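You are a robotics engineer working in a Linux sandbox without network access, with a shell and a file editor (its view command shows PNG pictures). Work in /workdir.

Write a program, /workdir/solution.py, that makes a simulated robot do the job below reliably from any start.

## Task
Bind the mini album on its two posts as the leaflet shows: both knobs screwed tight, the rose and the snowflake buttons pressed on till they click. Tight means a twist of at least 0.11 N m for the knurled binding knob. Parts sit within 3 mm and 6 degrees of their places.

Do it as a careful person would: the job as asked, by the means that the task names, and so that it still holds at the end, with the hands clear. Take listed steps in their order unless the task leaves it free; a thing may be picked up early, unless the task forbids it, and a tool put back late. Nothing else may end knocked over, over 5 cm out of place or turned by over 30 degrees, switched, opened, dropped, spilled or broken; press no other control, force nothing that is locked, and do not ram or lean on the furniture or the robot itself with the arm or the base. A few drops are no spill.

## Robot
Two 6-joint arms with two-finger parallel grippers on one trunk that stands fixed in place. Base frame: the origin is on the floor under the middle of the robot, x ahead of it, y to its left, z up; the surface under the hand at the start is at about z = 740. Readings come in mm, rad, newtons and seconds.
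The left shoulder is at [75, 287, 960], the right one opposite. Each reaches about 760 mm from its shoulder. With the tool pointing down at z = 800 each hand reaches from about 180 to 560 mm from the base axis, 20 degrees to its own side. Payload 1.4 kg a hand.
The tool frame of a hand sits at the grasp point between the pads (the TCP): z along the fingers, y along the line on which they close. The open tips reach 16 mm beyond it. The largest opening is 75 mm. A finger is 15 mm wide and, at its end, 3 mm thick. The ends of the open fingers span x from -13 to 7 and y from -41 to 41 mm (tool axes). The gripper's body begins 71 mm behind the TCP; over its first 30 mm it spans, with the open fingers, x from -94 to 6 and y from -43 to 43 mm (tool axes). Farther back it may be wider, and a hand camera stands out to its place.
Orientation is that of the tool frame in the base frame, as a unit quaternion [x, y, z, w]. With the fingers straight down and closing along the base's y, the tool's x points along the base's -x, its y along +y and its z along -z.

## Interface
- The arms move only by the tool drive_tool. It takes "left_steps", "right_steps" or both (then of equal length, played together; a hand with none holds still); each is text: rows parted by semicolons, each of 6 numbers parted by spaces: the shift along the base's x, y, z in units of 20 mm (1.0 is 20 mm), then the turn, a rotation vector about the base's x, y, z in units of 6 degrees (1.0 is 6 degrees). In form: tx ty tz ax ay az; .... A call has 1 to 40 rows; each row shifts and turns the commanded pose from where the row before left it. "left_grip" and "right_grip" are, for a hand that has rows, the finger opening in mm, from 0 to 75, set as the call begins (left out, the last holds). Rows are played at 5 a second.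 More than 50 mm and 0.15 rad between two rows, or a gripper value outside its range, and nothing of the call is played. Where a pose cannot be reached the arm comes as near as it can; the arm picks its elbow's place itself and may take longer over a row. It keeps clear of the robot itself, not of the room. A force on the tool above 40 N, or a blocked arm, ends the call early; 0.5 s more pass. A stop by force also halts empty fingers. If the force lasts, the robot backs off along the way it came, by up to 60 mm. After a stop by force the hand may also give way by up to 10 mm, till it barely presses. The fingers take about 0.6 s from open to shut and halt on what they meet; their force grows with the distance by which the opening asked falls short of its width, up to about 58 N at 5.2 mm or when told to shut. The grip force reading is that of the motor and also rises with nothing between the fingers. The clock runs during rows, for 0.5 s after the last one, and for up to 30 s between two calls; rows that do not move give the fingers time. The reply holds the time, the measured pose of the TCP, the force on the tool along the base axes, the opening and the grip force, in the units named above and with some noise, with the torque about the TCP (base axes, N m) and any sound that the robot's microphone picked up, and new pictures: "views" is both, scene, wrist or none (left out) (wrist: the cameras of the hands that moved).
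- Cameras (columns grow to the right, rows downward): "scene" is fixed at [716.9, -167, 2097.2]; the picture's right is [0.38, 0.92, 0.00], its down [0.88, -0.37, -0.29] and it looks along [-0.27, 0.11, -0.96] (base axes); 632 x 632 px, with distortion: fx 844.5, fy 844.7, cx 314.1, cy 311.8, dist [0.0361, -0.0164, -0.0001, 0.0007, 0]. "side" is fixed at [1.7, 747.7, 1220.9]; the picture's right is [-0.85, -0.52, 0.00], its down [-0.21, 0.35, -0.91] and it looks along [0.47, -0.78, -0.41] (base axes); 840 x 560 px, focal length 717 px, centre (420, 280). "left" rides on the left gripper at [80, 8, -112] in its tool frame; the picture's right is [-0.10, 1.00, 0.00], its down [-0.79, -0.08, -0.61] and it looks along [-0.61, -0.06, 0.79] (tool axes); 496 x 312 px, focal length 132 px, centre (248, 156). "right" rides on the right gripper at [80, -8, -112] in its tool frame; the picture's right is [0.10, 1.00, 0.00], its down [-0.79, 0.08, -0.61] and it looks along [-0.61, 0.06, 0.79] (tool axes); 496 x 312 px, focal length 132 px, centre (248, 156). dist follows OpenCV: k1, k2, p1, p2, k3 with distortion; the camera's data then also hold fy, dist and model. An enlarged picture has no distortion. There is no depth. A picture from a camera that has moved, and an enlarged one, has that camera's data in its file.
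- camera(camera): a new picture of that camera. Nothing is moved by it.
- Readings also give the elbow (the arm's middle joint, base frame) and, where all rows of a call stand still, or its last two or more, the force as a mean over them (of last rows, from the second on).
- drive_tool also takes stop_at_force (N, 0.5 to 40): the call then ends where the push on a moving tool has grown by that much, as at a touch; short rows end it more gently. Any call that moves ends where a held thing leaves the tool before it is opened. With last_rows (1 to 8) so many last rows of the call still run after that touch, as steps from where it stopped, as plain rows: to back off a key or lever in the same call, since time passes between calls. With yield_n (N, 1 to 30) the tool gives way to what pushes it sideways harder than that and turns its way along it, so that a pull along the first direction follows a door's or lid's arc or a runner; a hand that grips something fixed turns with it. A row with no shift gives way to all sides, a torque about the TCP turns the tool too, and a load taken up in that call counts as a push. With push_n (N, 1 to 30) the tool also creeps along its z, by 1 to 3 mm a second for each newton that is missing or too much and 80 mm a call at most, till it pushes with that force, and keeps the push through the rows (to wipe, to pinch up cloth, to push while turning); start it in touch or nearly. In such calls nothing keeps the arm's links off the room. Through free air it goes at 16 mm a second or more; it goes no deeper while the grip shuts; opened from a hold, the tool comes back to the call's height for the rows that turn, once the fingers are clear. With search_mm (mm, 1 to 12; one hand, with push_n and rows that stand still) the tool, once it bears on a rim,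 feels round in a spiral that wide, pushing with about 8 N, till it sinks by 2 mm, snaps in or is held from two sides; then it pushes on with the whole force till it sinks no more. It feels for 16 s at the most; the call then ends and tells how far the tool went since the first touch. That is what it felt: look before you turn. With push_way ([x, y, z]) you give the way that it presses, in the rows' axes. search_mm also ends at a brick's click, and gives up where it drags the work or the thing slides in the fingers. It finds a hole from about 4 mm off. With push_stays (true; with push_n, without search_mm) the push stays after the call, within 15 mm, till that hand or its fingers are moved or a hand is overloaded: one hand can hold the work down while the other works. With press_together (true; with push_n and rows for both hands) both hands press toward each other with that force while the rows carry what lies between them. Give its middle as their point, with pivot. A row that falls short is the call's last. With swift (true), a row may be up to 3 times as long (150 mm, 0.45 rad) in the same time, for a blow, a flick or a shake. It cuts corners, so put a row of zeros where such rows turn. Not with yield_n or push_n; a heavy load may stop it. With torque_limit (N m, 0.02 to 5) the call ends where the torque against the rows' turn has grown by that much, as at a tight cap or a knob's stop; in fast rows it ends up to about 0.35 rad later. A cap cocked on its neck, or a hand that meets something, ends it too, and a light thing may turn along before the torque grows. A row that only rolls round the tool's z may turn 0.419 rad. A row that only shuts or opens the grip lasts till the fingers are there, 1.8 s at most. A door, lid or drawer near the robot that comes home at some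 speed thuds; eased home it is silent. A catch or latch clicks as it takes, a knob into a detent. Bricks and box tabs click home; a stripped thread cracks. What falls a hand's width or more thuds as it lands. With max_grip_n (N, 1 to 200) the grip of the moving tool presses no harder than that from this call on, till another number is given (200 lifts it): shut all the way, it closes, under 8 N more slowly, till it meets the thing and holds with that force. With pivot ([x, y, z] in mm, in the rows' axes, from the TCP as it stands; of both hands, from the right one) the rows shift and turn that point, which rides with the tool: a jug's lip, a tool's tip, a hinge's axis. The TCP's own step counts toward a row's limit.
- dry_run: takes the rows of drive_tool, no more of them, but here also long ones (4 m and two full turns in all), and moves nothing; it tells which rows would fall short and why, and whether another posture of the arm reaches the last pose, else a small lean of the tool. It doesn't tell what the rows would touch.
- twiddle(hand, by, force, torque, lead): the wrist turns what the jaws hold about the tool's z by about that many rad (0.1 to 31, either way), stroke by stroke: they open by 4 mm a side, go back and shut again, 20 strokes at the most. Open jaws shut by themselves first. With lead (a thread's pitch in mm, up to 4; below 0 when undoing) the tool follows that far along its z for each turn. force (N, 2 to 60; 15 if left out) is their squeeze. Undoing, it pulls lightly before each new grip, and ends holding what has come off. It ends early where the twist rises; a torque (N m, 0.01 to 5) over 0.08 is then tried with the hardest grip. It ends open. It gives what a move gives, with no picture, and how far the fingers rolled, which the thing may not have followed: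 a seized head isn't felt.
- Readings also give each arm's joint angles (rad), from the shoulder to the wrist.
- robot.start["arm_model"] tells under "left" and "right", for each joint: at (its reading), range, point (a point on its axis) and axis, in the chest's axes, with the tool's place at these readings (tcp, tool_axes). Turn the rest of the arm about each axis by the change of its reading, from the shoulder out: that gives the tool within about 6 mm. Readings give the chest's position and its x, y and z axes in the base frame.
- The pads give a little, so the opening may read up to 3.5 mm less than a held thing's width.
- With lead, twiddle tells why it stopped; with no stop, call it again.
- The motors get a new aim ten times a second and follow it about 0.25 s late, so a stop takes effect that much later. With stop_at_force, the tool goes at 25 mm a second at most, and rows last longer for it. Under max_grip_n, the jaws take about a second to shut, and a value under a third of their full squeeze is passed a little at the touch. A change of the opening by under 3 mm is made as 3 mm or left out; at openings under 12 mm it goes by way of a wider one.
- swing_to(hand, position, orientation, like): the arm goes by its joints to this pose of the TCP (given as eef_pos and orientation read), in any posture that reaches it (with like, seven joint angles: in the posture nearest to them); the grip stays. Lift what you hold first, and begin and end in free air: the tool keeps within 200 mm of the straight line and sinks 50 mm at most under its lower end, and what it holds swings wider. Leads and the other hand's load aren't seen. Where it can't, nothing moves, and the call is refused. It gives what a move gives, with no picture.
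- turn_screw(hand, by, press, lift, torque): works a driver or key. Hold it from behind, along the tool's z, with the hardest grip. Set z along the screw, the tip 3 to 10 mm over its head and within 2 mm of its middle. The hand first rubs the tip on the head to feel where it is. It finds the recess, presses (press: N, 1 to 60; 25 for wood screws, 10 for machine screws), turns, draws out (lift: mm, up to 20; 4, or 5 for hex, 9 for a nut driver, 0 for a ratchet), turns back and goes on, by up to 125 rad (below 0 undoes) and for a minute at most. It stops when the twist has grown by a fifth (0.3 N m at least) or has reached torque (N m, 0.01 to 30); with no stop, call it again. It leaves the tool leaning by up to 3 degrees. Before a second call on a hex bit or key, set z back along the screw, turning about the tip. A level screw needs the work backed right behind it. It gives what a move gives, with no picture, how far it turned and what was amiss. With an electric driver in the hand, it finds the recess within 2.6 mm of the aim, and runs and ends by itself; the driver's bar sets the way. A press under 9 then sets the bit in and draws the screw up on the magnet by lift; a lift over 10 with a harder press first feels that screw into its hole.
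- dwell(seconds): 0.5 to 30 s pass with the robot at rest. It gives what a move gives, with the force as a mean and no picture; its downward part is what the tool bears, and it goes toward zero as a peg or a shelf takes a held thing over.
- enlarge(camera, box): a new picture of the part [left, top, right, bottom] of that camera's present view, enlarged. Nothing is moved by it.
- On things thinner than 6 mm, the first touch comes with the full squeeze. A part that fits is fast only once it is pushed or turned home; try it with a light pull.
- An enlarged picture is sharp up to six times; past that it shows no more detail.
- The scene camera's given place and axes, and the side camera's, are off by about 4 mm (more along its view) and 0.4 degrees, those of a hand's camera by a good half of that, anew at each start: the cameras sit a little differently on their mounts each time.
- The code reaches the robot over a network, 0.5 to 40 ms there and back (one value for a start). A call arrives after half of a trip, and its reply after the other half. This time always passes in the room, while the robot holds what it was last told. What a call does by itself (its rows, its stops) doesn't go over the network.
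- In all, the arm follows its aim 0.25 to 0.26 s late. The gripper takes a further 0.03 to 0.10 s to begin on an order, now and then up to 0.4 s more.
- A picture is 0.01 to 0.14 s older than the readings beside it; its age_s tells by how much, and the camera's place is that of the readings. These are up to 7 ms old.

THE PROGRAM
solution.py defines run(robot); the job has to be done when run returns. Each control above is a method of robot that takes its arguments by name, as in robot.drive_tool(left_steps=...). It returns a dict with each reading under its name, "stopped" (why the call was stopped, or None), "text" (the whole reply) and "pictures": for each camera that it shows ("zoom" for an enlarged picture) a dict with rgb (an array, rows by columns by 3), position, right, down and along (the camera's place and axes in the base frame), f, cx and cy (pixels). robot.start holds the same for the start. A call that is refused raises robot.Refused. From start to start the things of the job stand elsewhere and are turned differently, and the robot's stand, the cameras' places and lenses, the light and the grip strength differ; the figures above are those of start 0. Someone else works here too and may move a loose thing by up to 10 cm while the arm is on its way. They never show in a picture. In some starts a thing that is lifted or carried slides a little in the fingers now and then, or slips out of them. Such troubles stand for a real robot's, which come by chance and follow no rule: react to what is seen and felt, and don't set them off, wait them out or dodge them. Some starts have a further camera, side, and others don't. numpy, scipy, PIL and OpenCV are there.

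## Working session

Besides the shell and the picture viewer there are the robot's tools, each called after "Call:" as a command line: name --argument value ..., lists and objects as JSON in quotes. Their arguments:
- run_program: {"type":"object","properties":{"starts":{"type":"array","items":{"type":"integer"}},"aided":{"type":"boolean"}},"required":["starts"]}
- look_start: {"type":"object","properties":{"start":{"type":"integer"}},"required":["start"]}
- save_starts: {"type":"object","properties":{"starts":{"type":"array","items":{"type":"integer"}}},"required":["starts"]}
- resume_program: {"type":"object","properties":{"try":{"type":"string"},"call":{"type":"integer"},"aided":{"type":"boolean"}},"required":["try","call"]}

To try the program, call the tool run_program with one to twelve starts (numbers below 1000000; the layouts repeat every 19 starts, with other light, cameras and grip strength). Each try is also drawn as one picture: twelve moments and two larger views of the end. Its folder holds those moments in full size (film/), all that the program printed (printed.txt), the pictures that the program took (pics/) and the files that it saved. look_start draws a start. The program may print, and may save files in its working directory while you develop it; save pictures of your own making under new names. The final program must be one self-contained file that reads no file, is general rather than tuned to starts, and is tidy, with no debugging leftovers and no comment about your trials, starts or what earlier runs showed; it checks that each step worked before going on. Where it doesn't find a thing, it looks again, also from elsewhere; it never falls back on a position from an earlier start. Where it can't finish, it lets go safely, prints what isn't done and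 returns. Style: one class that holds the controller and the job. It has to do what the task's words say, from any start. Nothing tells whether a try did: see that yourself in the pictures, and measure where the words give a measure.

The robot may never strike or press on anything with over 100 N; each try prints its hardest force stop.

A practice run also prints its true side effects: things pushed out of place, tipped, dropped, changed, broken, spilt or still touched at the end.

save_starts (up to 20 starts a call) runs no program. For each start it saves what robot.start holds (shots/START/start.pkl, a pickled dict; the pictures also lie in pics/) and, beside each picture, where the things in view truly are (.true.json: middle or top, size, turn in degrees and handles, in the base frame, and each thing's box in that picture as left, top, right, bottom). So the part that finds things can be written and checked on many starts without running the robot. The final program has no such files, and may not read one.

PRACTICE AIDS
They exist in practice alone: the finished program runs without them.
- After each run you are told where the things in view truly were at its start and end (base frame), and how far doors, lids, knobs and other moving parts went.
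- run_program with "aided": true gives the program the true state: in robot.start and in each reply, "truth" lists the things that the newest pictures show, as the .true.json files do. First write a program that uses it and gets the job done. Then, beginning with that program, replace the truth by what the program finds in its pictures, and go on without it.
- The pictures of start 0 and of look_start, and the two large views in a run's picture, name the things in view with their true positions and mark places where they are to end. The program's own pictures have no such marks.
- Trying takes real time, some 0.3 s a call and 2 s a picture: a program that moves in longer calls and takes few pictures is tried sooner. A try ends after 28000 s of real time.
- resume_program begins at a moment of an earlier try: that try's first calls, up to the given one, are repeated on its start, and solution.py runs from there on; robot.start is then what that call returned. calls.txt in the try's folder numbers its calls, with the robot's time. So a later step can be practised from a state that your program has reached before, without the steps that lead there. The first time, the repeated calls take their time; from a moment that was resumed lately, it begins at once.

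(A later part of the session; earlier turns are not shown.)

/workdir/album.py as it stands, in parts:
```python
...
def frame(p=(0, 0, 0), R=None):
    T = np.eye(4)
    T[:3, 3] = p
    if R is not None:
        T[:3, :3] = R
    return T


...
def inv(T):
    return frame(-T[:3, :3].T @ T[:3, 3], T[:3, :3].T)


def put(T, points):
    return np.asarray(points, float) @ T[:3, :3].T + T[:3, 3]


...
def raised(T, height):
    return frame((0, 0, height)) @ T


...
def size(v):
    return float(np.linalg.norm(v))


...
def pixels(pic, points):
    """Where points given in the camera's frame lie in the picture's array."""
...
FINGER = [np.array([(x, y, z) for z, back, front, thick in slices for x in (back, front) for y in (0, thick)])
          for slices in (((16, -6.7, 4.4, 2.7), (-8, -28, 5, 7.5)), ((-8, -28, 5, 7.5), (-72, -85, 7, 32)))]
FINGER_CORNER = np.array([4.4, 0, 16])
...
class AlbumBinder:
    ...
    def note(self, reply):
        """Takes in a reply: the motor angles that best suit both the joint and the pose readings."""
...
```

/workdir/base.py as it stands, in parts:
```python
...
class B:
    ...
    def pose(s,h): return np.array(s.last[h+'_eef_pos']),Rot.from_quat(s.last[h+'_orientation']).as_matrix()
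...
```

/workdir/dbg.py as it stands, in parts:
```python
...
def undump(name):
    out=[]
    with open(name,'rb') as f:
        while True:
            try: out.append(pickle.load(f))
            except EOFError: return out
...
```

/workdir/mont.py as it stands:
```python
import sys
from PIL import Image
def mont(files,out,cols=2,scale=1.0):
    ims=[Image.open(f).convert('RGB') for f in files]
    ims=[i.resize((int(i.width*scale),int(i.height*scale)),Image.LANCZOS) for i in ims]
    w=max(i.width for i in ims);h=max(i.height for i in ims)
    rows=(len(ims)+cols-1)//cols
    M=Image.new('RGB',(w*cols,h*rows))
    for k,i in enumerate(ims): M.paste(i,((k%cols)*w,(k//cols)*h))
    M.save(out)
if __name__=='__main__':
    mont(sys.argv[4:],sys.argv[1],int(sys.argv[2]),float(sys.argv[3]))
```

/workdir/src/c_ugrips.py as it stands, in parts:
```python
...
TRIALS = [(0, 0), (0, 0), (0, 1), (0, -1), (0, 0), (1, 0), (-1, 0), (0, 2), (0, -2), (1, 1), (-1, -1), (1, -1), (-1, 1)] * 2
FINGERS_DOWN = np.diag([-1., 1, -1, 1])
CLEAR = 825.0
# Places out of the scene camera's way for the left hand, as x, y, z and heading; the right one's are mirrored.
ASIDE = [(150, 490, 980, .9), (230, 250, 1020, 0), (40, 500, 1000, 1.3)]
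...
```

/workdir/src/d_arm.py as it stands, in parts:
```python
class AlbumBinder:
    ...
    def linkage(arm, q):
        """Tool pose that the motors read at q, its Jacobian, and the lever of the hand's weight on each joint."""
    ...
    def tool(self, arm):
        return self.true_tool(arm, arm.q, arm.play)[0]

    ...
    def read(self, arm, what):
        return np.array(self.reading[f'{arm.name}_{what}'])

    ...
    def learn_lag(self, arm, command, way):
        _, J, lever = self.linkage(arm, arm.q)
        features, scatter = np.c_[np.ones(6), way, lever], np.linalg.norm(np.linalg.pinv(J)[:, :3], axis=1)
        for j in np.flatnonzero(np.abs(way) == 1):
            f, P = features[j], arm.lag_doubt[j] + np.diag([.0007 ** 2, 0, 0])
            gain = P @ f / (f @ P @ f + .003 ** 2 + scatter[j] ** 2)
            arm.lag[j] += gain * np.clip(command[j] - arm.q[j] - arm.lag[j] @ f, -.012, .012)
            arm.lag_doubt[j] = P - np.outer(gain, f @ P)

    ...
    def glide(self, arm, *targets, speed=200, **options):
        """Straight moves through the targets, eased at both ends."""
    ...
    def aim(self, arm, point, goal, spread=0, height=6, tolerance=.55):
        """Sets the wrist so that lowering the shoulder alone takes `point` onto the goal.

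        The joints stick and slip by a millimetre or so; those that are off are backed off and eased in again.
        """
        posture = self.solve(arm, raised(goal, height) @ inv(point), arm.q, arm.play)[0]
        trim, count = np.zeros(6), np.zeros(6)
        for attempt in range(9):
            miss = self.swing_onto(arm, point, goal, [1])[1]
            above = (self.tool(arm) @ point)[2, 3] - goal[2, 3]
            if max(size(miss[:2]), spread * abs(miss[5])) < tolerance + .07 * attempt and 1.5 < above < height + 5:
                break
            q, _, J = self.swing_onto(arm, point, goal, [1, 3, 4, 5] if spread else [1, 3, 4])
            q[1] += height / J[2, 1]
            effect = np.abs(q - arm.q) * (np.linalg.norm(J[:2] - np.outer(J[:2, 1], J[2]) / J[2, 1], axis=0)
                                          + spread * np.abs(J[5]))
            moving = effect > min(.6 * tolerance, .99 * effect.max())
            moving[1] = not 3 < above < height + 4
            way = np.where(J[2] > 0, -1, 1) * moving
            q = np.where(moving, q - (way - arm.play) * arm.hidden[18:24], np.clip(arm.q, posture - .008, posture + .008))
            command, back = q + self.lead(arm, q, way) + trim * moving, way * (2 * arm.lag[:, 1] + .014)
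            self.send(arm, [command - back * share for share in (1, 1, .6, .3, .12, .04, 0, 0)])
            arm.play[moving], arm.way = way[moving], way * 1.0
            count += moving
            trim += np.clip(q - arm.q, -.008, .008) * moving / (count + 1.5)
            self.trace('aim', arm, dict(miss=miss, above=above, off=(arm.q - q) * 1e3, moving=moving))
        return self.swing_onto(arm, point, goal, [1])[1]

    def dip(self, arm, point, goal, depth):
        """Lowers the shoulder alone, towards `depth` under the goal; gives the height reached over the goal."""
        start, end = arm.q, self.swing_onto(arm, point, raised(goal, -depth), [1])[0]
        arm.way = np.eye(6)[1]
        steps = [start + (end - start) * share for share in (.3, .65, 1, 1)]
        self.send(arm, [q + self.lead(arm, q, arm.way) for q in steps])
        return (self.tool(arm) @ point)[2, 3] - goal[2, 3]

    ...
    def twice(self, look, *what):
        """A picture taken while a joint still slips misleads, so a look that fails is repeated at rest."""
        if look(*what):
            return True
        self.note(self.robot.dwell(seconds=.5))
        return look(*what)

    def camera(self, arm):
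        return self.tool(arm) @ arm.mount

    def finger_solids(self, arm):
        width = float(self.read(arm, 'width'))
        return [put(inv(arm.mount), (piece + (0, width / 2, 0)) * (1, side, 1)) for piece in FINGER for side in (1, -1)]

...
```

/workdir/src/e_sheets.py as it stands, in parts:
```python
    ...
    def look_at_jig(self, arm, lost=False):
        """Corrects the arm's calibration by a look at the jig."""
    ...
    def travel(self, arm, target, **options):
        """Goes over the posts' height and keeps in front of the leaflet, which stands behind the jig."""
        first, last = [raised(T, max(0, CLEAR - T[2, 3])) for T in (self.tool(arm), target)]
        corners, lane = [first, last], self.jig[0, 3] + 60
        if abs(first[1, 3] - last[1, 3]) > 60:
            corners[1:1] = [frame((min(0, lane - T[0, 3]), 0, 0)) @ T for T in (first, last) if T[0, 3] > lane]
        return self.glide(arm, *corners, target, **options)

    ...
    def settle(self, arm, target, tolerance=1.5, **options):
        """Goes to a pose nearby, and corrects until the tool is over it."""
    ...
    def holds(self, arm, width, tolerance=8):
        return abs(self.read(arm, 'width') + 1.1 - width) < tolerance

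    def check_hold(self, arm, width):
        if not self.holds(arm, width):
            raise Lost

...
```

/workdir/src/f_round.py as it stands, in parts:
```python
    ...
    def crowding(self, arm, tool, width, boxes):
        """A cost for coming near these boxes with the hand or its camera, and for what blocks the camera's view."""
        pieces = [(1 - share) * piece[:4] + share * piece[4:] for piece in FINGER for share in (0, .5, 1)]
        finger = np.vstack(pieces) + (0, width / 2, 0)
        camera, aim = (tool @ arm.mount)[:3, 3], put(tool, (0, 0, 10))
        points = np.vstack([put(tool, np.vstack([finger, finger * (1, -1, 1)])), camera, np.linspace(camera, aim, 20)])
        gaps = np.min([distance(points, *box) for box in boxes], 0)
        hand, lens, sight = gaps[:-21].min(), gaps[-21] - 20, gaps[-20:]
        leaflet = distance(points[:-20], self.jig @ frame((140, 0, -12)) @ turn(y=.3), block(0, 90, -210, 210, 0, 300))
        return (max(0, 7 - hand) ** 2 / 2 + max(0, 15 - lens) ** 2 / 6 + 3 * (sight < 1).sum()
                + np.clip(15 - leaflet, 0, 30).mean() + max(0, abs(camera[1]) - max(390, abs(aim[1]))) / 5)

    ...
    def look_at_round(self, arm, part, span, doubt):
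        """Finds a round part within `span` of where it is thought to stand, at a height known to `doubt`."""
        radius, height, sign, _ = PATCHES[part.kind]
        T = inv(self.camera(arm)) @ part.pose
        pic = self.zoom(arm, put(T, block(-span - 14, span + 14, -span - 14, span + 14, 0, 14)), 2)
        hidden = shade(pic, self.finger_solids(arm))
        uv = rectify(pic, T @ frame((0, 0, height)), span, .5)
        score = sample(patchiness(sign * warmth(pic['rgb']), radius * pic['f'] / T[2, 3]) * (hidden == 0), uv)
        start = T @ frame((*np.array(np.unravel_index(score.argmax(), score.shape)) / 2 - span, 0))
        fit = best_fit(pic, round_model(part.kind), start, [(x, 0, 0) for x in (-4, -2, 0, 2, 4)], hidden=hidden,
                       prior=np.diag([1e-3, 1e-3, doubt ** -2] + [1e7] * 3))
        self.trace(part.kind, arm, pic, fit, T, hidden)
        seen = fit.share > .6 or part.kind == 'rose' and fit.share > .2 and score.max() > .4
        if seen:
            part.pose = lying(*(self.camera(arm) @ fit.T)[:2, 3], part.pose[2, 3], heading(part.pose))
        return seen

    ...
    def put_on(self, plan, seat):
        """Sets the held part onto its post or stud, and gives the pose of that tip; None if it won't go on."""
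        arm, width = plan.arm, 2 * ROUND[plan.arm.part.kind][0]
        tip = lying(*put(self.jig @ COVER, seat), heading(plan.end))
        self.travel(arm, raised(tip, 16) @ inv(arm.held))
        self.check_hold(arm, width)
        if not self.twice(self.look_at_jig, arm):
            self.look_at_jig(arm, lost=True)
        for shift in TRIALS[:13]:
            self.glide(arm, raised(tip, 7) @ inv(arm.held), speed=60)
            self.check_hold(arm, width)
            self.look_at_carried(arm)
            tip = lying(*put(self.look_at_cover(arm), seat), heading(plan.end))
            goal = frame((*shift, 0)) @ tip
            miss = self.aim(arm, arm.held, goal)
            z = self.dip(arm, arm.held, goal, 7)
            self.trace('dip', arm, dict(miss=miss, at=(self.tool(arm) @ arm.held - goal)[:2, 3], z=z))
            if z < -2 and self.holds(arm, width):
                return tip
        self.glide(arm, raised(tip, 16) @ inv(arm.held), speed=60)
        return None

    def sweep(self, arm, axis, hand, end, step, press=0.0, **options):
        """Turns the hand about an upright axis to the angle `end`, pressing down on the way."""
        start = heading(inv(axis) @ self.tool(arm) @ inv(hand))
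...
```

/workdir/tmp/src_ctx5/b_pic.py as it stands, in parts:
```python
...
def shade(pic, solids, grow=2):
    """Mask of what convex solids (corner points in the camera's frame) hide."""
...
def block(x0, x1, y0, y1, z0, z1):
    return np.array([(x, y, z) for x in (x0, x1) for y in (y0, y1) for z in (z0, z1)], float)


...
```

```bash
cd /workdir; cat src/g_scene.py src/c_parts.py devbase.py; cat tmp/full_dev.py
```

```text
    # ------------------------------------------------------------ looking with the scene camera

    def stand_aside(self, arm, place):
        """Swings the hand out of the scene camera's view of the table."""
        x, y, z, yaw = place
        self.glide(arm, raised(self.tool(arm), max(0, 930 - self.tool(arm)[2, 3])),
                   lying(x, y * arm.side, z, yaw * arm.side) @ FINGERS_DOWN, speed=300)

    def top_view(self):
        """The table as from straight above at the height of the racks, one cell to the millimetre."""
        whole = self.scene
        x, y = np.meshgrid(np.arange(*AREA[0]), np.arange(*AREA[1]), indexing='ij')
        points = put(inv(camera_pose(whole)), np.stack([x, y, 0 * x + RAILS], -1))
        rgb, seen = np.zeros(x.shape + (3,), np.float32), in_picture(whole, pixels(whole, points), 1)
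        for rows, cols in product(*[np.array_split(np.arange(n), parts) for n, parts in zip(x.shape, (2, 3))]):
            tile = np.ix_(rows, cols)
            uv = pixels(whole, points[tile][seen[tile]])
            if len(uv) > 100:
                box = np.clip([uv.min(0) - 8, uv.max(0) + 8], 0, whole['rgb'].shape[1::-1]).astype(int).ravel().tolist()
                pic = self.robot.enlarge(camera='scene', box=box)['pictures']['zoom']
                rgb[tile] = sample(pic['rgb'], pixels(pic, points[tile]))
        return new_view(rgb * seen[..., None], np.array(whole['position']))

    def survey(self, kinds, yaws):
        """Looks for the jig, and for as many parts of these kinds as are still to be fitted."""
        for attempt, place in enumerate(ASIDE):
            for arm in (self.left, self.right):
                self.stand_aside(arm, place)
            view = self.top_view()
            self.trace('view', None, view)
            if self.jig is None:
                self.jig = next(iter(find_flat(view, 'jig', np.radians(np.arange(-12, 13, 1.5)), 1, 1.05)), None)
            for kind in kinds:
                count = self.todo.count(kind)
                if kind in ROUND:
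                    places = find_round(view, kind, count, .3 - .03 * attempt)
                else:
                    places = find_flat(view, kind, yaws, count, 1.12 - .06 * attempt)
                if len(places) > sum(part.kind == kind for part in self.loose):
                    self.loose = [part for part in self.loose if part.kind != kind] + [new_part(kind, T) for T in places]
            kinds = [kind for kind in kinds if sum(part.kind == kind for part in self.loose) < self.todo.count(kind)]
            if self.jig is not None and not kinds:
                break
        if self.jig is None:
            raise Stuck('the jig is not to be seen')
        self.note_floors()

    def note_floors(self):
        """A rack has a bar under the near edge of its first sheet; a sheet that has fallen onto the jig lies on that."""
        sheets = [part for part in self.loose if part.kind not in ROUND]
        for part in sheets:
            nearer = [put(inv(part.pose), other.pose[:3, 3]) for other in sheets if other is not part]
            if distance(part.pose[None, :3, 3], self.jig, block(-50, 50, -80, 80, -20, 60))[0] < 15:
                part.floor = RAILS
            elif part.pose[2, 3] == RAILS and not any(-100 < x < 0 and abs(y) < 30 for x, y, _ in nearer):
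                part.floor = TABLE + 4

    def located(self, kind):
        """The loose parts of a kind; they are looked for if none is known."""
        if not any(part.kind == kind for part in self.loose):
            self.survey([kind], np.radians(np.arange(-90, 90, 3)))
        parts = [part for part in self.loose if part.kind == kind]
        if not parts:
            raise Stuck(f'no {kind} is to be seen')
        return parts

    # ------------------------------------------------------------ the job

    def persist(self, step, kind, *where):
        """Repeats a step until it has worked, and looks for its part again whenever that is lost."""
        for _ in range(10):
            try:
                if step(kind, *where):
                    return self.todo.remove(kind)
            except Lost:
                self.trace('lost', self.left, dict(t=self.reading['t']))
                self.loose = [part for part in self.loose if part.kind != kind]
                for arm in (self.left, self.right):
                    if arm.part:
                        self.let_go(arm, 35)
        raise Stuck(f'the {kind} would not go into place')

    def clear_hands(self):
        """Puts back whatever is still held, and takes both hands away from the work."""
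        for arm in (self.left, self.right):
            if arm.part:
                self.set_down(arm, arm.part)
            if self.jig is not None:
                self.rest(arm)

    def run(self):
        try:
            self.survey(sorted(set(self.todo)), np.radians(np.arange(-30, 31, 3)))
            self.racks = [new_part(part.kind, part.pose, part.floor) for part in self.loose if part.kind not in ROUND]
            for arm in (self.right, self.left):
                self.calibrate_on_jig(arm)
            for kind in SHEETS:
                self.persist(self.bind_sheet, kind)
            for kind, seat in SEATS:
                self.persist(self.fit_round, kind, seat)
        except (Stuck, self.robot.Refused) as trouble:
            print(f'Stopped: {trouble}. Not yet fitted: {", ".join(self.todo)}.')
        self.clear_hands()


def run(robot):
    AlbumBinder(robot).run()
# ---------------------------------------------------------------- the things of the job
# Each part's frame has its origin under its middle, x towards the bound edge and y along it.

TABLE, RAILS = 740.0, 752.0
SHEETS = ['purple', 'spacer', 'teal', 'spacer', 'white', 'spacer', 'red', 'spacer', 'green', 'spacer', 'cover']
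POSTS = np.array([(20.5, 36, 45), (20.5, -36, 45)])
LEDGE = 36.7  # where the posts' thread ends in a small step
TABS = {'purple': -40, 'teal': -20, 'white': 0, 'red': 20, 'green': 40}
HOLES = {'spacer': 0, 'cover': 17, **dict.fromkeys(TABS, 17)}
COVER = frame((3.5, 0, 33.8))  # the front cover's place in the jig's frame
# The round parts in their order, each with the tip of its post or stud in the front cover's frame.
SEATS = [('knob', (17, 36, 11.2)), ('knob', (17, -36, 11.2)),
         ('rose', (-7, 0, 7)), ('button', (-13, 37, 7)), ('button', (-13, -37, 7))]
ROUND = {'knob': (9, 11.3), 'button': (7.9, 8), 'rose': (12, 12)}
TIGHT = .22  # N m; twice what the knobs need
# The patch of colour that marks a round part: its radius and height, gold (1) or blue (-1), and its contrast.
PATCHES = {'knob': (9, 5, 1, .7), 'button': (7.5, 3, -1, .15), 'rose': (2.8, 11.5, 1, .3)}
# How a sheet may lie other than thought: higher by so much, and tilted about its x and its y.
SLANTS = [(0, 0, 0), (-12, 0, 0), (7, 0, 0), (-5, .11, 0), (-5, -.11, 0), (-5, 0, .22), (-5, 0, -.22), (3, 0, .14), (3, 0, -.14)]
# How the colour changes from a sheet's face to whatever lies beside it.
FACES = {'purple': (0, .7, -.7), 'teal': (.8, -.4, -.4), 'white': DARKER, 'red': (-.7, .7, 0), 'green': (.7, -.7, 0),
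         'cover': YELLOWER}
# Colours against the table's, as the logarithms of red over green, of blue over green, and of green.
TINTS = {'purple': (.2, .6, -.6), 'teal': (-.7, .1, -.05), 'white': (-.03, .03, .25), 'red': (.75, .15, -.8),
         'green': (-.4, -.28, -.27), 'cover': (-.12, .44, -.66), 'jig': (-.1, .4, -.66), 'spacer': (.26, -.28, -.55),
         'knob': (.17, -.6), 'button': (-.11, .07), 'rose': (.01, -.04)}
AREA = np.array([(170, 790), (-480, 480)])  # where things are looked for, in x and in y


def jig_model(stack=0.0):
    rows = [rectangle(-49.6, 49.6, -79.5, 79.5, -1.2, cut=4, drop=10.1, change=BLUER, weight=.4)]
    for s in (1, -1):
        bracket = s * np.array([(31.5, 40), (37.03, 40), (37.03, 63.53), (-37.03, 63.53), (-37.03, 40), (-31.5, 40)])
        rows += [chain(bracket, 3, cut=.7, drop=3, change=LIGHTER, step=2),
                 edge((30.45 * s, -38 * s, 2.5), (30.45 * s, 38 * s, 2.5), change=YELLOWER),
                 rod(20.5, 36 * s, stack + 6, 37, 2.2, change=BLUER, weight=.4),
                 ring(0, 71.9 * s, -.1, 3.1, change=YELLOWER)]
    return np.vstack(rows)


def sheet_model(kind):
    if kind == 'spacer':
        return np.vstack([rectangle(-8, 8, -55, 55, 4, cut=2, drop=drop, step=2, weight=.6) for drop in (0, 4)]
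                         + [ring(0, y, 4, 2.82, weight=1.5) for y in (36, -36)])
    face = FACES[kind]
    rim = np.vstack([rectangle(-25, 25, -55, 55, 2.5, cut=4, drop=2.5, weight=.5),
                     rectangle(-25, 25, -55, 55, 2.5, cut=4, change=face)])
    holes = [ring(17, y, 2.5, 2.85, change=np.negative(face), weight=1.5) for y in (36, -36)]
    if kind == 'cover':
        return np.vstack([rim, *holes])
    y = TABS[kind]
    rim = rim[(rim[:, 0] > -24) | (np.abs(rim[:, 1] - y) > 11)]
    tab = edge((-32, y + 7, 2.5), (-32, y - 7, 2.5), change=face, step=2)
    pad = rectangle(-21, 5, -44, 44, 6.5, change=ANY if kind == 'white' else DARKER, weight=.6)
    return np.vstack([rim, tab, pad, *holes])


def round_model(kind):
    """The edges of a round part that a camera on its -x side sees."""
    radius, height = ROUND[kind]
    change = BLUER if kind == 'knob' else ANY
    foot = ring(0, 0, 0, radius, 64, change=change)
    rows = [foot[foot[:, 0] < -1]]
    if kind == 'rose':
        tip = ring(0, 0, 13.9, 1.6, 20, change=BLUER)
        rows += [tip[tip[:, 0] > 0], *(rod(0, 0, z, z + 1, 1.75 + .55 * (13.9 - z), BLUER) for z in (11.5, 12.2, 12.9))]
    else:
        top = ring(0, 0, height, radius, 48, change=change, weight=.3 if kind == 'knob' else 1)
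        rows += [top[top[:, 0] > 0] if kind == 'knob' else top, rod(0, 0, .5, height, radius, change, step=1)]
    return np.vstack(rows)


def top_model():
    """The front cover on the posts, with its studs."""
    rows = [rectangle(-25, 25, -55, 55, 2.4, cut=4, change=YELLOWER)]
    rows += [rod(x, y, 3.4, 6.3, 1.9, BLUER, 1.5, .7) for _, (x, y, _) in SEATS[2:]]
    rows += [rod(17, y, 4, 9.5, 2.15, BLUER, .7, 1) for y in (36, -36)]
    return np.vstack(rows)


def finger_model(width):
    """Outline of both fingertips in the tool's frame."""
    half, rows = width / 2 + .1, []
    corners = np.array([(-22.5, half, -2), (-6.7, half, 16), (4.4, half, 16), (4.4, half + 2.7, 16), (4.4, half + 6.3, -4)])
    for a, b in zip(corners, corners[1:]):
        cut = (b - a) / size(b - a) / 2
        rows += [edge(a + cut, b - cut, change=LIGHTER, step=1),
                 edge((b - cut) * (1, -1, 1), (a + cut) * (1, -1, 1), change=LIGHTER, step=1)]
    return np.vstack(rows)


# A finger in two convex pieces, from its inner face outwards.
FINGER = [np.array([(x, y, z) for z, back, front, thick in slices for x in (back, front) for y in (0, thick)])
          for slices in (((16, -6.7, 4.4, 2.7), (-8, -28, 5, 7.5)), ((-8, -28, 5, 7.5), (-72, -85, 7, 32)))]
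FINGER_CORNER = np.array([4.4, 0, 16])


from album import *
from dbg import *
import copy
rad=np.radians
JIG={0:(490,-50),1:(540,-100),2:(490,50),3:(440,0),4:(440,0),5:(440,0),6:(440,-100),7:(540,0),8:(440,50),9:(440,50),10:(440,-100),11:(490,-50),12:(440,0),13:(490,50),14:(440,-100),15:(490,50),16:(440,-50),17:(490,50),18:(440,0)}
JIG={k:(v[0]-3.5,v[1]-5) for k,v in JIG.items()}
START=int(os.getcwd().split('start')[-1].split('_')[0]) if 'start' in os.getcwd() else 0
def say(*a):
    with open('log.txt','a') as f: print(*a,file=f)
class Dev(AlbumBinder):
    n=0
    def trace(s,tag,arm,pic=None,fit=None,T=None,hidden=None,**kw):
        if isinstance(pic,dict) and 'rgb' not in pic: return say('  ',tag,*[f'{k}={sixd(v) if k=="miss" else np.round(np.array(v)*1,2)}' for k,v in pic.items()])
        s.n+=1
        if pic is not None: save(f'd{s.n:03d}_{tag}.jpg',draw(pic,[fit] if fit else [],hidden=hidden))
        a=copy.copy(arm); a.picture=None
        dump('log.pkl',dict(n=s.n,tag=tag,arm=copy.deepcopy(a),pic=pic and dict(pic,rgb=cv2.imencode('.jpg',pic['rgb'],[1,95])[1]),fit=fit,T=T,hidden=None if hidden is None else cv2.imencode('.png',hidden)[1],tool=s.tool(arm),width=float(s.read(arm,'width')),stack=s.stack,jig=s.jig,**kw))
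        if fit: say(f'[{s.n}]',tag,arm.name,'%.2f %d'%(fit.share,fit.score),sixd(untwist(inv(T)@fit.T)))
    def show(s,arm,tag,T=None):
        say(tag,'t=%.1f'%s.reading['t'],'err',sixd(gap(T,s.tool(arm))) if T is not None else '','F',s.read(arm,'force'),'w',s.read(arm,'width'),s.read(arm,'grasp_force'),s.reading['stopped'] or '')
    def park(s,a): s.glide(a,frame((230,330*a.side,930))@grip_pose(a.side,rad(15)),grip=75)
    def truth(s,word): return sorted([t for t in s.robot.start['truth'] if word in t['name']],key=lambda t:t['centre'][0])
    def sheet(s,t): return lying(*t['centre'][:2],752,rad(t['yaw']+90))@frame((3.5 if 'page' in t['name'] else 0,0,0))
def guarded(f):
    import traceback
    try: f()
    except Exception: say(traceback.format_exc())
def keep_state(s,name='state.pkl'):
    pickle.dump({k:v for k,v in s.__dict__.items() if k!='robot'},open(name,'wb'))
def resumed(cls,robot,path):
    s=cls.__new__(cls); s.__dict__.update(pickle.load(open(path,'rb'))); s.robot=robot; return s

import time
class Full(Dev):
    t0=time.time()
    def note(s,reply):
        if reply.get('heard') or (reply['stopped'] and 'torque grew' not in reply['stopped']): say('EVENT t=%.0f'%reply['t'],reply.get('heard'),reply['stopped'])
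        return super().note(reply)
    def trace(s,tag,a,pic=None,*r,**kw):
        if tag=='view': s.n+=1; return save(f'd{s.n:03d}_view.jpg',pic.rgb.astype(np.uint8))
        if tag=='seated': return say('seated')
        super().trace(tag,a,pic,*r,**kw)
    def survey(s,*a):
        super().survey(*a); say('SURVEY jig',sixd(untwist(s.jig)),*['%s%s'%(p.kind,np.r_[p.pose[:2,3],np.degrees(heading(p.pose)),p.floor].round().astype(int)) for p in s.loose])
    def persist(s,step,kind,*w):
        say('=====',kind,'t=%.0f wall=%.0f cpu=%.0f calls=%d'%(s.reading['t'],time.time()-s.t0,time.process_time(),s.robot.count))
        keep_state(s,'state%02d.pkl'%(16-len(s.todo))); super().persist(step,kind,*w)
    def clear_hands(s):
        super().clear_hands(); say('===== END todo',s.todo,'t=%.0f wall=%.0f cpu=%.0f'%(s.reading['t'],time.time()-s.t0,time.process_time()))
class Counted:
    def __init__(s,r): s.r=r; s.count=0; s.start=r.start; s.Refused=r.Refused
    def __getattr__(s,k):
        f=getattr(s.r,k)
        def g(**kw): s.count+=1; return f(**kw)
        return g
import sys; sys.path.insert(0,'/workdir')
from devbase import *
cv2.setNumThreads(1)
def run(robot): guarded(Full(Counted(robot)).run)
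```

```bash
cd /workdir; python mont.py tmp/m.png 3 0.6 runs/027_start0/d25[0-5]_*.jpg runs/027_start0/d25[7-9]_*.jpg runs/027_start0/d261_*.jpg runs/027_start0/d264_*.jpg runs/027_start0/d268_*.jpg
```

```text
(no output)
```

View /workdir/tmp/m.png

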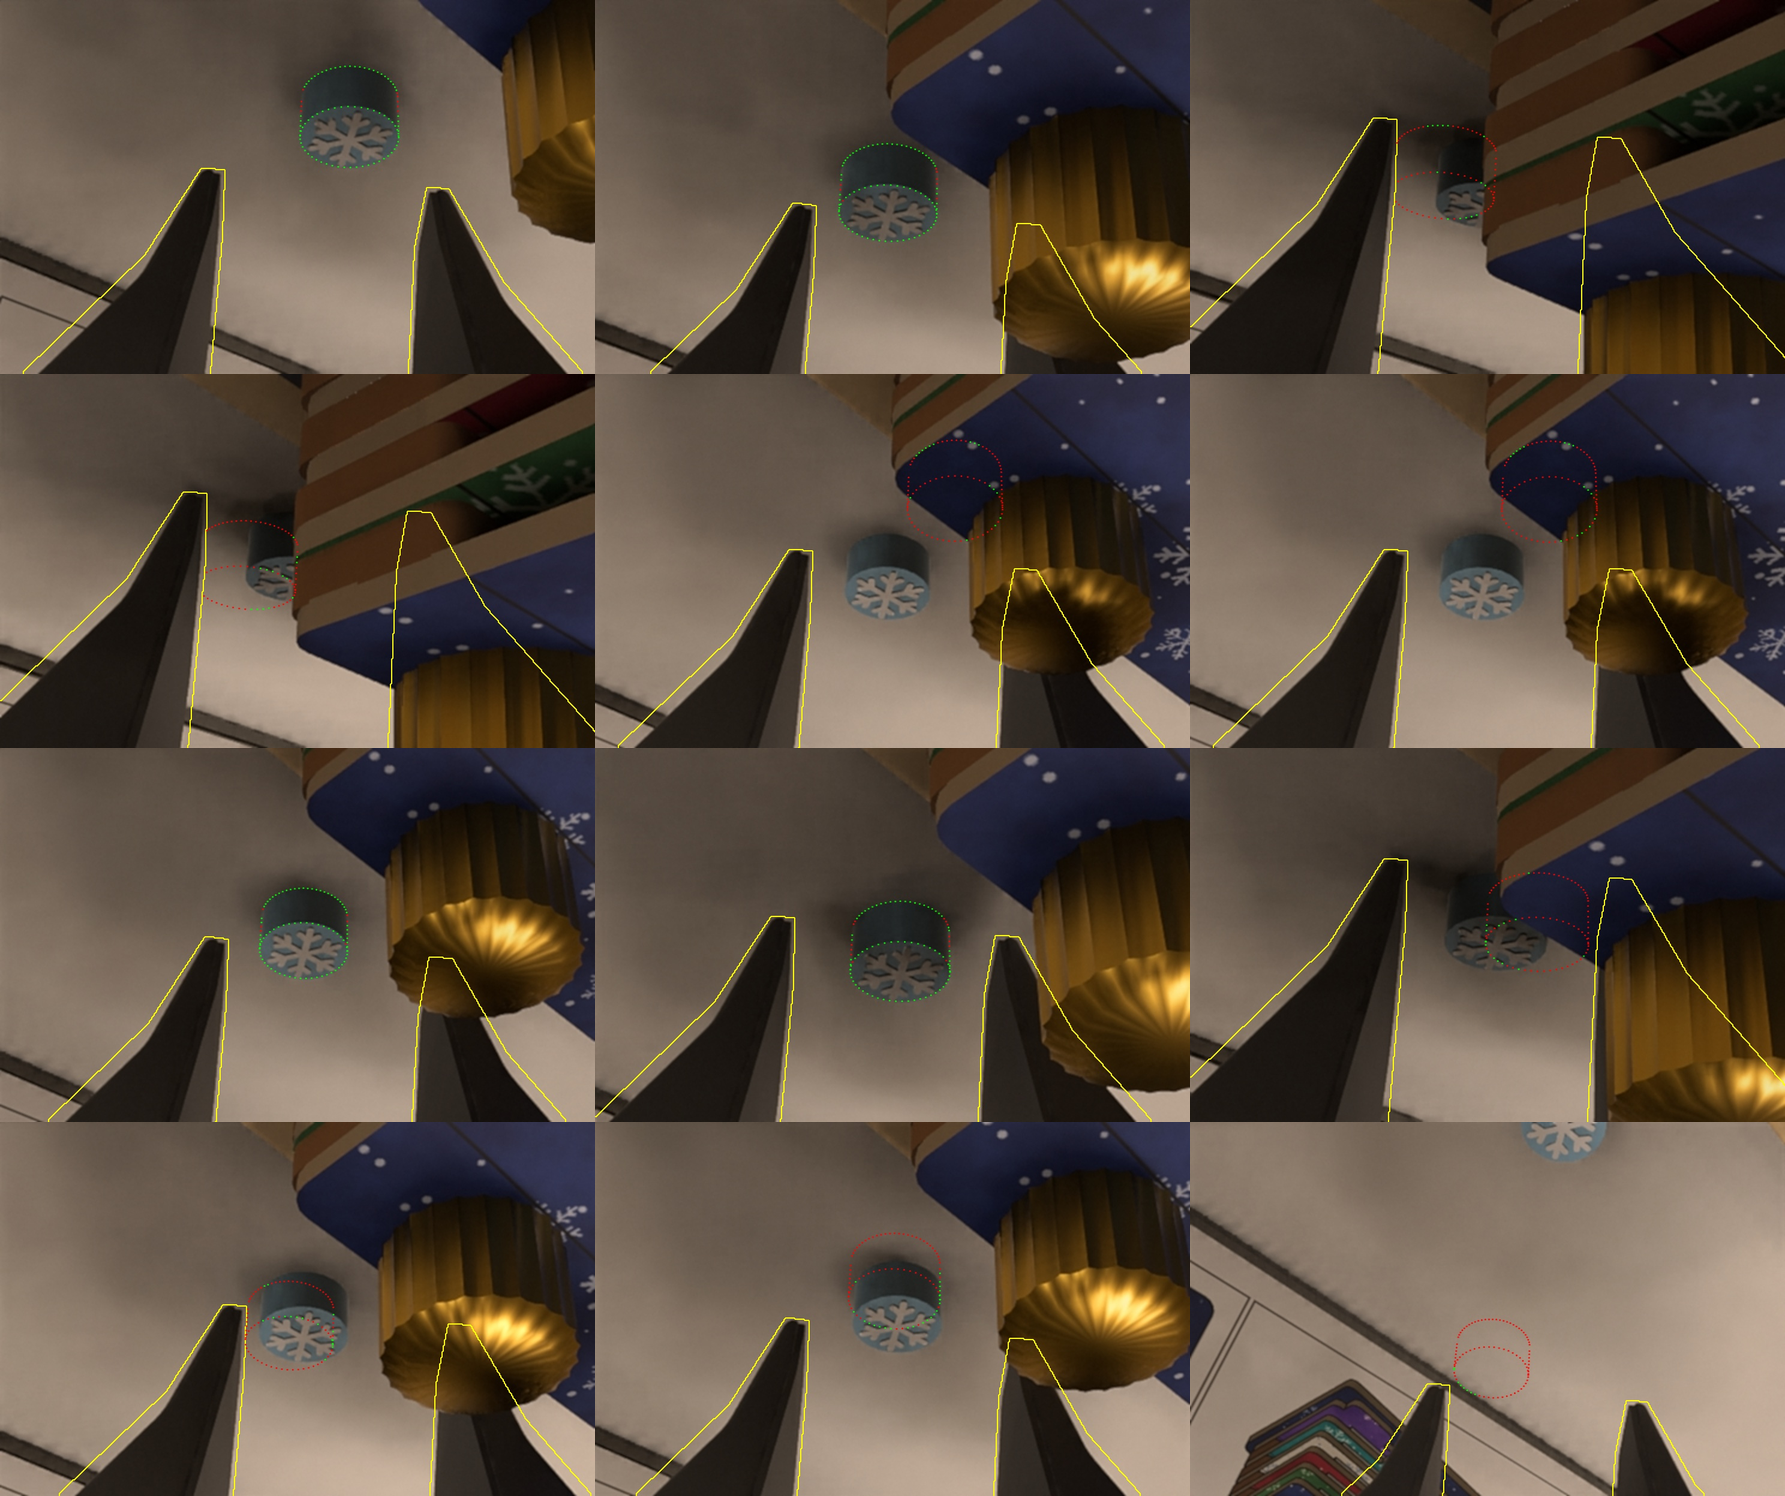

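```bash
cd /workdir; cp -r src tmp/src_ctx7
python - <<'E'
import re
def sub(f,a,b):
    s=open(f).read(); assert s.count(a)==1,(f,a,s.count(a)); open(f,'w').write(s.replace(a,b))
sub('src/d_arm.py','''        _, J, lever = self.linkage(arm, arm.q)
        features, scatter = np.c_[np.ones(6), way, lever], np.linalg.norm(np.linalg.pinv(J)[:, :3], axis=1)
        for j in np.flatnonzero(np.abs(way) == 1):
            f, P = features[j], arm.lag_doubt[j] + np.diag([.0007 ** 2, 0, 0])
            gain = P @ f / (f @ P @ f + .003 ** 2 + scatter[j] ** 2)
            arm.lag[j] += gain * np.clip(command[j] - arm.q[j] - arm.lag[j] @ f, -.012, .012)
''','''        """Learns from how far the joints have stayed behind, unless that is so far that something holds them."""
        _, J, lever = self.linkage(arm, arm.q)
        features, scatter = np.c_[np.ones(6), way, lever], np.linalg.norm(np.linalg.pinv(J)[:, :3], axis=1)
        surprise = command - arm.q - (arm.lag * features).sum(1)
        usual = .025 + 2 * scatter + 3 * np.sqrt(np.einsum('ji,jik,jk->j', features, arm.lag_doubt, features))
        if (np.abs(surprise) > usual + arm.lag[:, 1] * (way == 0)).any():
            return
        for j in np.flatnonzero(np.abs(way) == 1):
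            f, P = features[j], arm.lag_doubt[j] + np.diag([.0007 ** 2, 0, 0])
            gain = P @ f / (f @ P @ f + .003 ** 2 + scatter[j] ** 2)
            arm.lag[j] += gain * np.clip(surprise[j], -.012, .012)
''')
sub('src/d_arm.py','''            if max(size(miss[:2]), spread * abs(miss[5])) < tolerance + .07 * attempt and 1.5 < above < height + 5:
                break
''','''            error = max(size(miss[:2]), spread * abs(miss[5]))
            if error < tolerance + .07 * attempt and 1.5 < above < height + 5 or error > 6 and attempt > 2:
                break
''')
sub('src/c_ugrips.py','CLEAR = 825.0\n','CLEAR = 822.0  # the height at which the fingertips travel\n')
sub('src/e_sheets.py','''[raised(T, max(0, CLEAR - T[2, 3])) for T in (self.tool(arm), target)]''','''[raised(T, max(0, CLEAR - put(T, FINGER_CORNER)[2])) for T in (self.tool(arm), target)]''')
sub('src/f_round.py','3 * (sight < 1).sum()','3 * (sight < np.linspace(10, 1, 20)).sum()')
sub('src/f_round.py','''        hidden = shade(pic, self.finger_solids(arm))
        uv = rectify''','''        album = put(inv(self.camera(arm)) @ self.jig, block(-29, 31, -57, 57, 0, self.stack + 12))
        hidden = shade(pic, self.finger_solids(arm) + [album] * (part.pose[0, 3] > self.jig[0, 3]))
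        uv = rectify''')
sub('src/f_round.py','''        self.travel(arm, raised(tip, 16) @ inv(arm.held))
        self.check_hold(arm, width)
        if not self.twice(self.look_at_jig, arm):
            self.look_at_jig(arm, lost=True)
        for shift in TRIALS[:13]:
            self.glide(arm, raised(tip, 7) @ inv(arm.held), speed=60)
''','''        self.travel(arm, raised(tip, 28) @ inv(arm.held))
        self.check_hold(arm, width)
        if not self.twice(self.look_at_jig, arm):
            self.look_at_jig(arm, lost=True)
        self.settle(arm, raised(tip, 20) @ inv(arm.held), 4)
        for count, shift in enumerate(TRIALS[:16]):
            self.glide(arm, raised(tip, 7) @ inv(arm.held), speed=60)
''')
sub('src/f_round.py','''            miss = self.aim(arm, arm.held, goal)
            z = self.dip(arm, arm.held, goal, 7)
''','''            miss = self.aim(arm, arm.held, goal, tolerance=.45)
            if size(miss[:2]) > 4:
                break
            z = self.dip(arm, arm.held, goal, 7)
''')
sub('src/f_round.py','''            if z < -2 and self.holds(arm, width):
                return tip
        self.glide(arm, raised(tip, 16) @ inv(arm.held), speed=60)
        return None
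''','''            if z < -2 and self.holds(arm, width):
                return tip
            # The part has come down on the tip: that tells its height, and with it its place along the line of sight.
            arm.held = arm.held @ frame((0, 0, -np.clip(z, -1.5, 2.5) * max(.3, 1 / (count + 1.1))))
        self.glide(arm, raised(self.tool(arm), 25), speed=60, free=False)
        return None
''')
sub('src/f_round.py','''            goal = frame((*shift, 0)) @ tip
''','''            goal = frame((*shift, 0)) @ tip
''')
E
grep -n "def shade" -A16 src/b_pic.py; grep -n "def pixels" -A14 src/b_pic.py; cat build.py
```

```text
31:def shade(pic, solids, grow=2):
32-    """Mask of what convex solids (corner points in the camera's frame) hide."""
33-    mask = np.zeros(pic['rgb'].shape[:2], np.uint8)
34-    for corners in solids:
35-        uv = np.rint(np.clip(pixels(pic, corners), -5e3, 5e3)).astype(np.int32)
36-        cv2.fillConvexPoly(mask, cv2.convexHull(uv), 255)
37-    return cv2.dilate(mask, np.ones((2 * grow + 1,) * 2, np.uint8))
38-
39-
40-def block(x0, x1, y0, y1, z0, z1):
41-    return np.array([(x, y, z) for x in (x0, x1) for y in (y0, y1) for z in (z0, z1)], float)
42-
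43-
44-def distance(points, T, box):
45-    """How far points are outside a box (its corners, in the frame T); below zero inside."""
46-    local = put(inv(T), points)
47-    beyond = np.maximum(box.min(0) - local, local - box.max(0))
9:def pixels(pic, points):
10-    """Where points given in the camera's frame lie in the picture's array."""
11-    depth = np.maximum(points[..., 2], 1e-3)
12-    x, y = points[..., 0] / depth, points[..., 1] / depth
13-    if pic.get('dist') is not None:
14-        k1, k2, p1, p2, k3 = pic['dist']
15-        r = np.minimum(x * x + y * y, 1.5)
16-        g = 1 + k1 * r + k2 * r * r + k3 * r ** 3
17-        x, y = x * g + 2 * p1 * x * y + p2 * (r + 2 * x * x), y * g + p1 * (r + 2 * y * y) + 2 * p2 * x * y
18-    return np.stack([pic['cx'] - .5 + pic['f'] * x, pic['cy'] - .5 + pic.get('fy', pic['f']) * y], -1)
19-
20-
21-def sample(image, uv):
22-    uv = uv.astype(np.float32)
23-    return cv2.remap(image, uv[..., 0], uv[..., 1], cv2.INTER_LINEAR, borderMode=cv2.BORDER_REPLICATE)
import glob,re
s=''.join(open(f).read() for f in sorted(glob.glob('/workdir/src/*.py')))
open('/workdir/album.py','w').write(s)
out=[];depth=0
for l in s.split('\n'):
    if depth or l.strip().startswith('self.trace(') or l.rstrip().endswith('# dev'):
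        depth+=l.count('(')-l.count(')'); continue
    out.append(l)
t='\n'.join(out).replace("    def trace(self, *what):\n        pass\n\n","")
open('/workdir/final.py','w').write(t)
```

```bash
cd /workdir; python - <<'E'
def sub(f,a,b):
    s=open(f).read(); assert s.count(a)==1,(f,a,s.count(a)); open(f,'w').write(s.replace(a,b))
sub('src/b_pic.py','''    for corners in solids:
        uv = np.rint(np.clip(pixels(pic, corners), -5e3, 5e3)).astype(np.int32)
        cv2.fillConvexPoly(mask, cv2.convexHull(uv), 255)
''','''    for corners in solids:
        front, back = corners[corners[:, 2] > 15][:, None], corners[corners[:, 2] <= 15]
        cuts = front + (back - front) * (front[..., 2:] - 15) / (front[..., 2:] - back[:, 2:])
        if len(front):
            uv = np.rint(pixels(pic, np.vstack([front[:, 0], *cuts]))).astype(np.int32)
            cv2.fillConvexPoly(mask, cv2.convexHull(uv), 255)
''')
sub('src/f_round.py',' + [album] * (part.pose[0, 3] > self.jig[0, 3]))',' + [album])')
sub('src/f_round.py','''            goal = frame((*shift, 0)) @ tip
''','''            goal = frame(np.multiply((*shift, 0), .7)) @ tip
''')
sub('src/f_round.py','-np.clip(z, -1.5, 2.5) * max(.3, 1 / (count + 1.1))))','-np.clip(z, -1.5, 4) * (.4 if count and abs(z) < 1 else .9)))')
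sub('devbase.py','''        return super().note(reply)
''','''        if time.time()-s.t0>8000 or reply['t']>3000: raise RuntimeError('dev cap')
        return super().note(reply)
''')
sub('devbase.py',"""'t=%.0f wall=%.0f cpu=%.0f calls=%d'%(s.reading['t'],time.time()-s.t0,time.process_time(),s.robot.count))""","""'t=%.0f wall=%.0f cpu=%.0f calls=%d'%(s.reading['t'],time.time()-s.t0,time.process_time(),s.robot.count),time.strftime('%H:%M'))""")
E
python build.py; python -m pyflakes album.py 2>/dev/null | head; python - <<'E'
import sys; sys.path.insert(0,'/workdir')
from album import *
pic=dict(rgb=np.zeros((312,496,3)),cx=248,cy=156,f=700)
for b in (block(-30,30,10,60,-50,100),block(-30,30,10,60,50,100),block(-30,30,10,60,-50,-10),block(-200,-5,-200,200,-50,100)):
    print((shade(pic,[b])>0).mean())
import glob,dbg
L=list(dbg.undump('runs/027_start0/log.pkl'))
e=L[3]; a=e['arm']; print(a.lag.round(4)); 
for piece in FINGER: print(put(inv(a.mount),piece)[:,2].round())
print(L[-1]['arm'].lag.round(4))
E
cp tmp/full_dev.py solution.py
```

```text
0.27916278949545076
0.27916278949545076
0.0
0.4334677419354839
[[-0.    0.01  0.  ]
 [ 0.    0.01  0.  ]
 [-0.    0.01 -0.  ]
 [-0.    0.01  0.  ]
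 [-0.    0.01 -0.  ]
 [-0.    0.01  0.  ]]
[150. 150. 143. 144. 144. 145. 124. 124.]
[144. 145. 124. 124. 128. 130.  72.  74.]
[[ 0.    0.01  0.  ]
 [ 0.02  0.01 -0.  ]
 [ 0.    0.01  0.  ]
 [ 0.04  0.01 -0.04]
 [ 0.01  0.01 -0.  ]
 [ 0.02  0.01  0.  ]]
```

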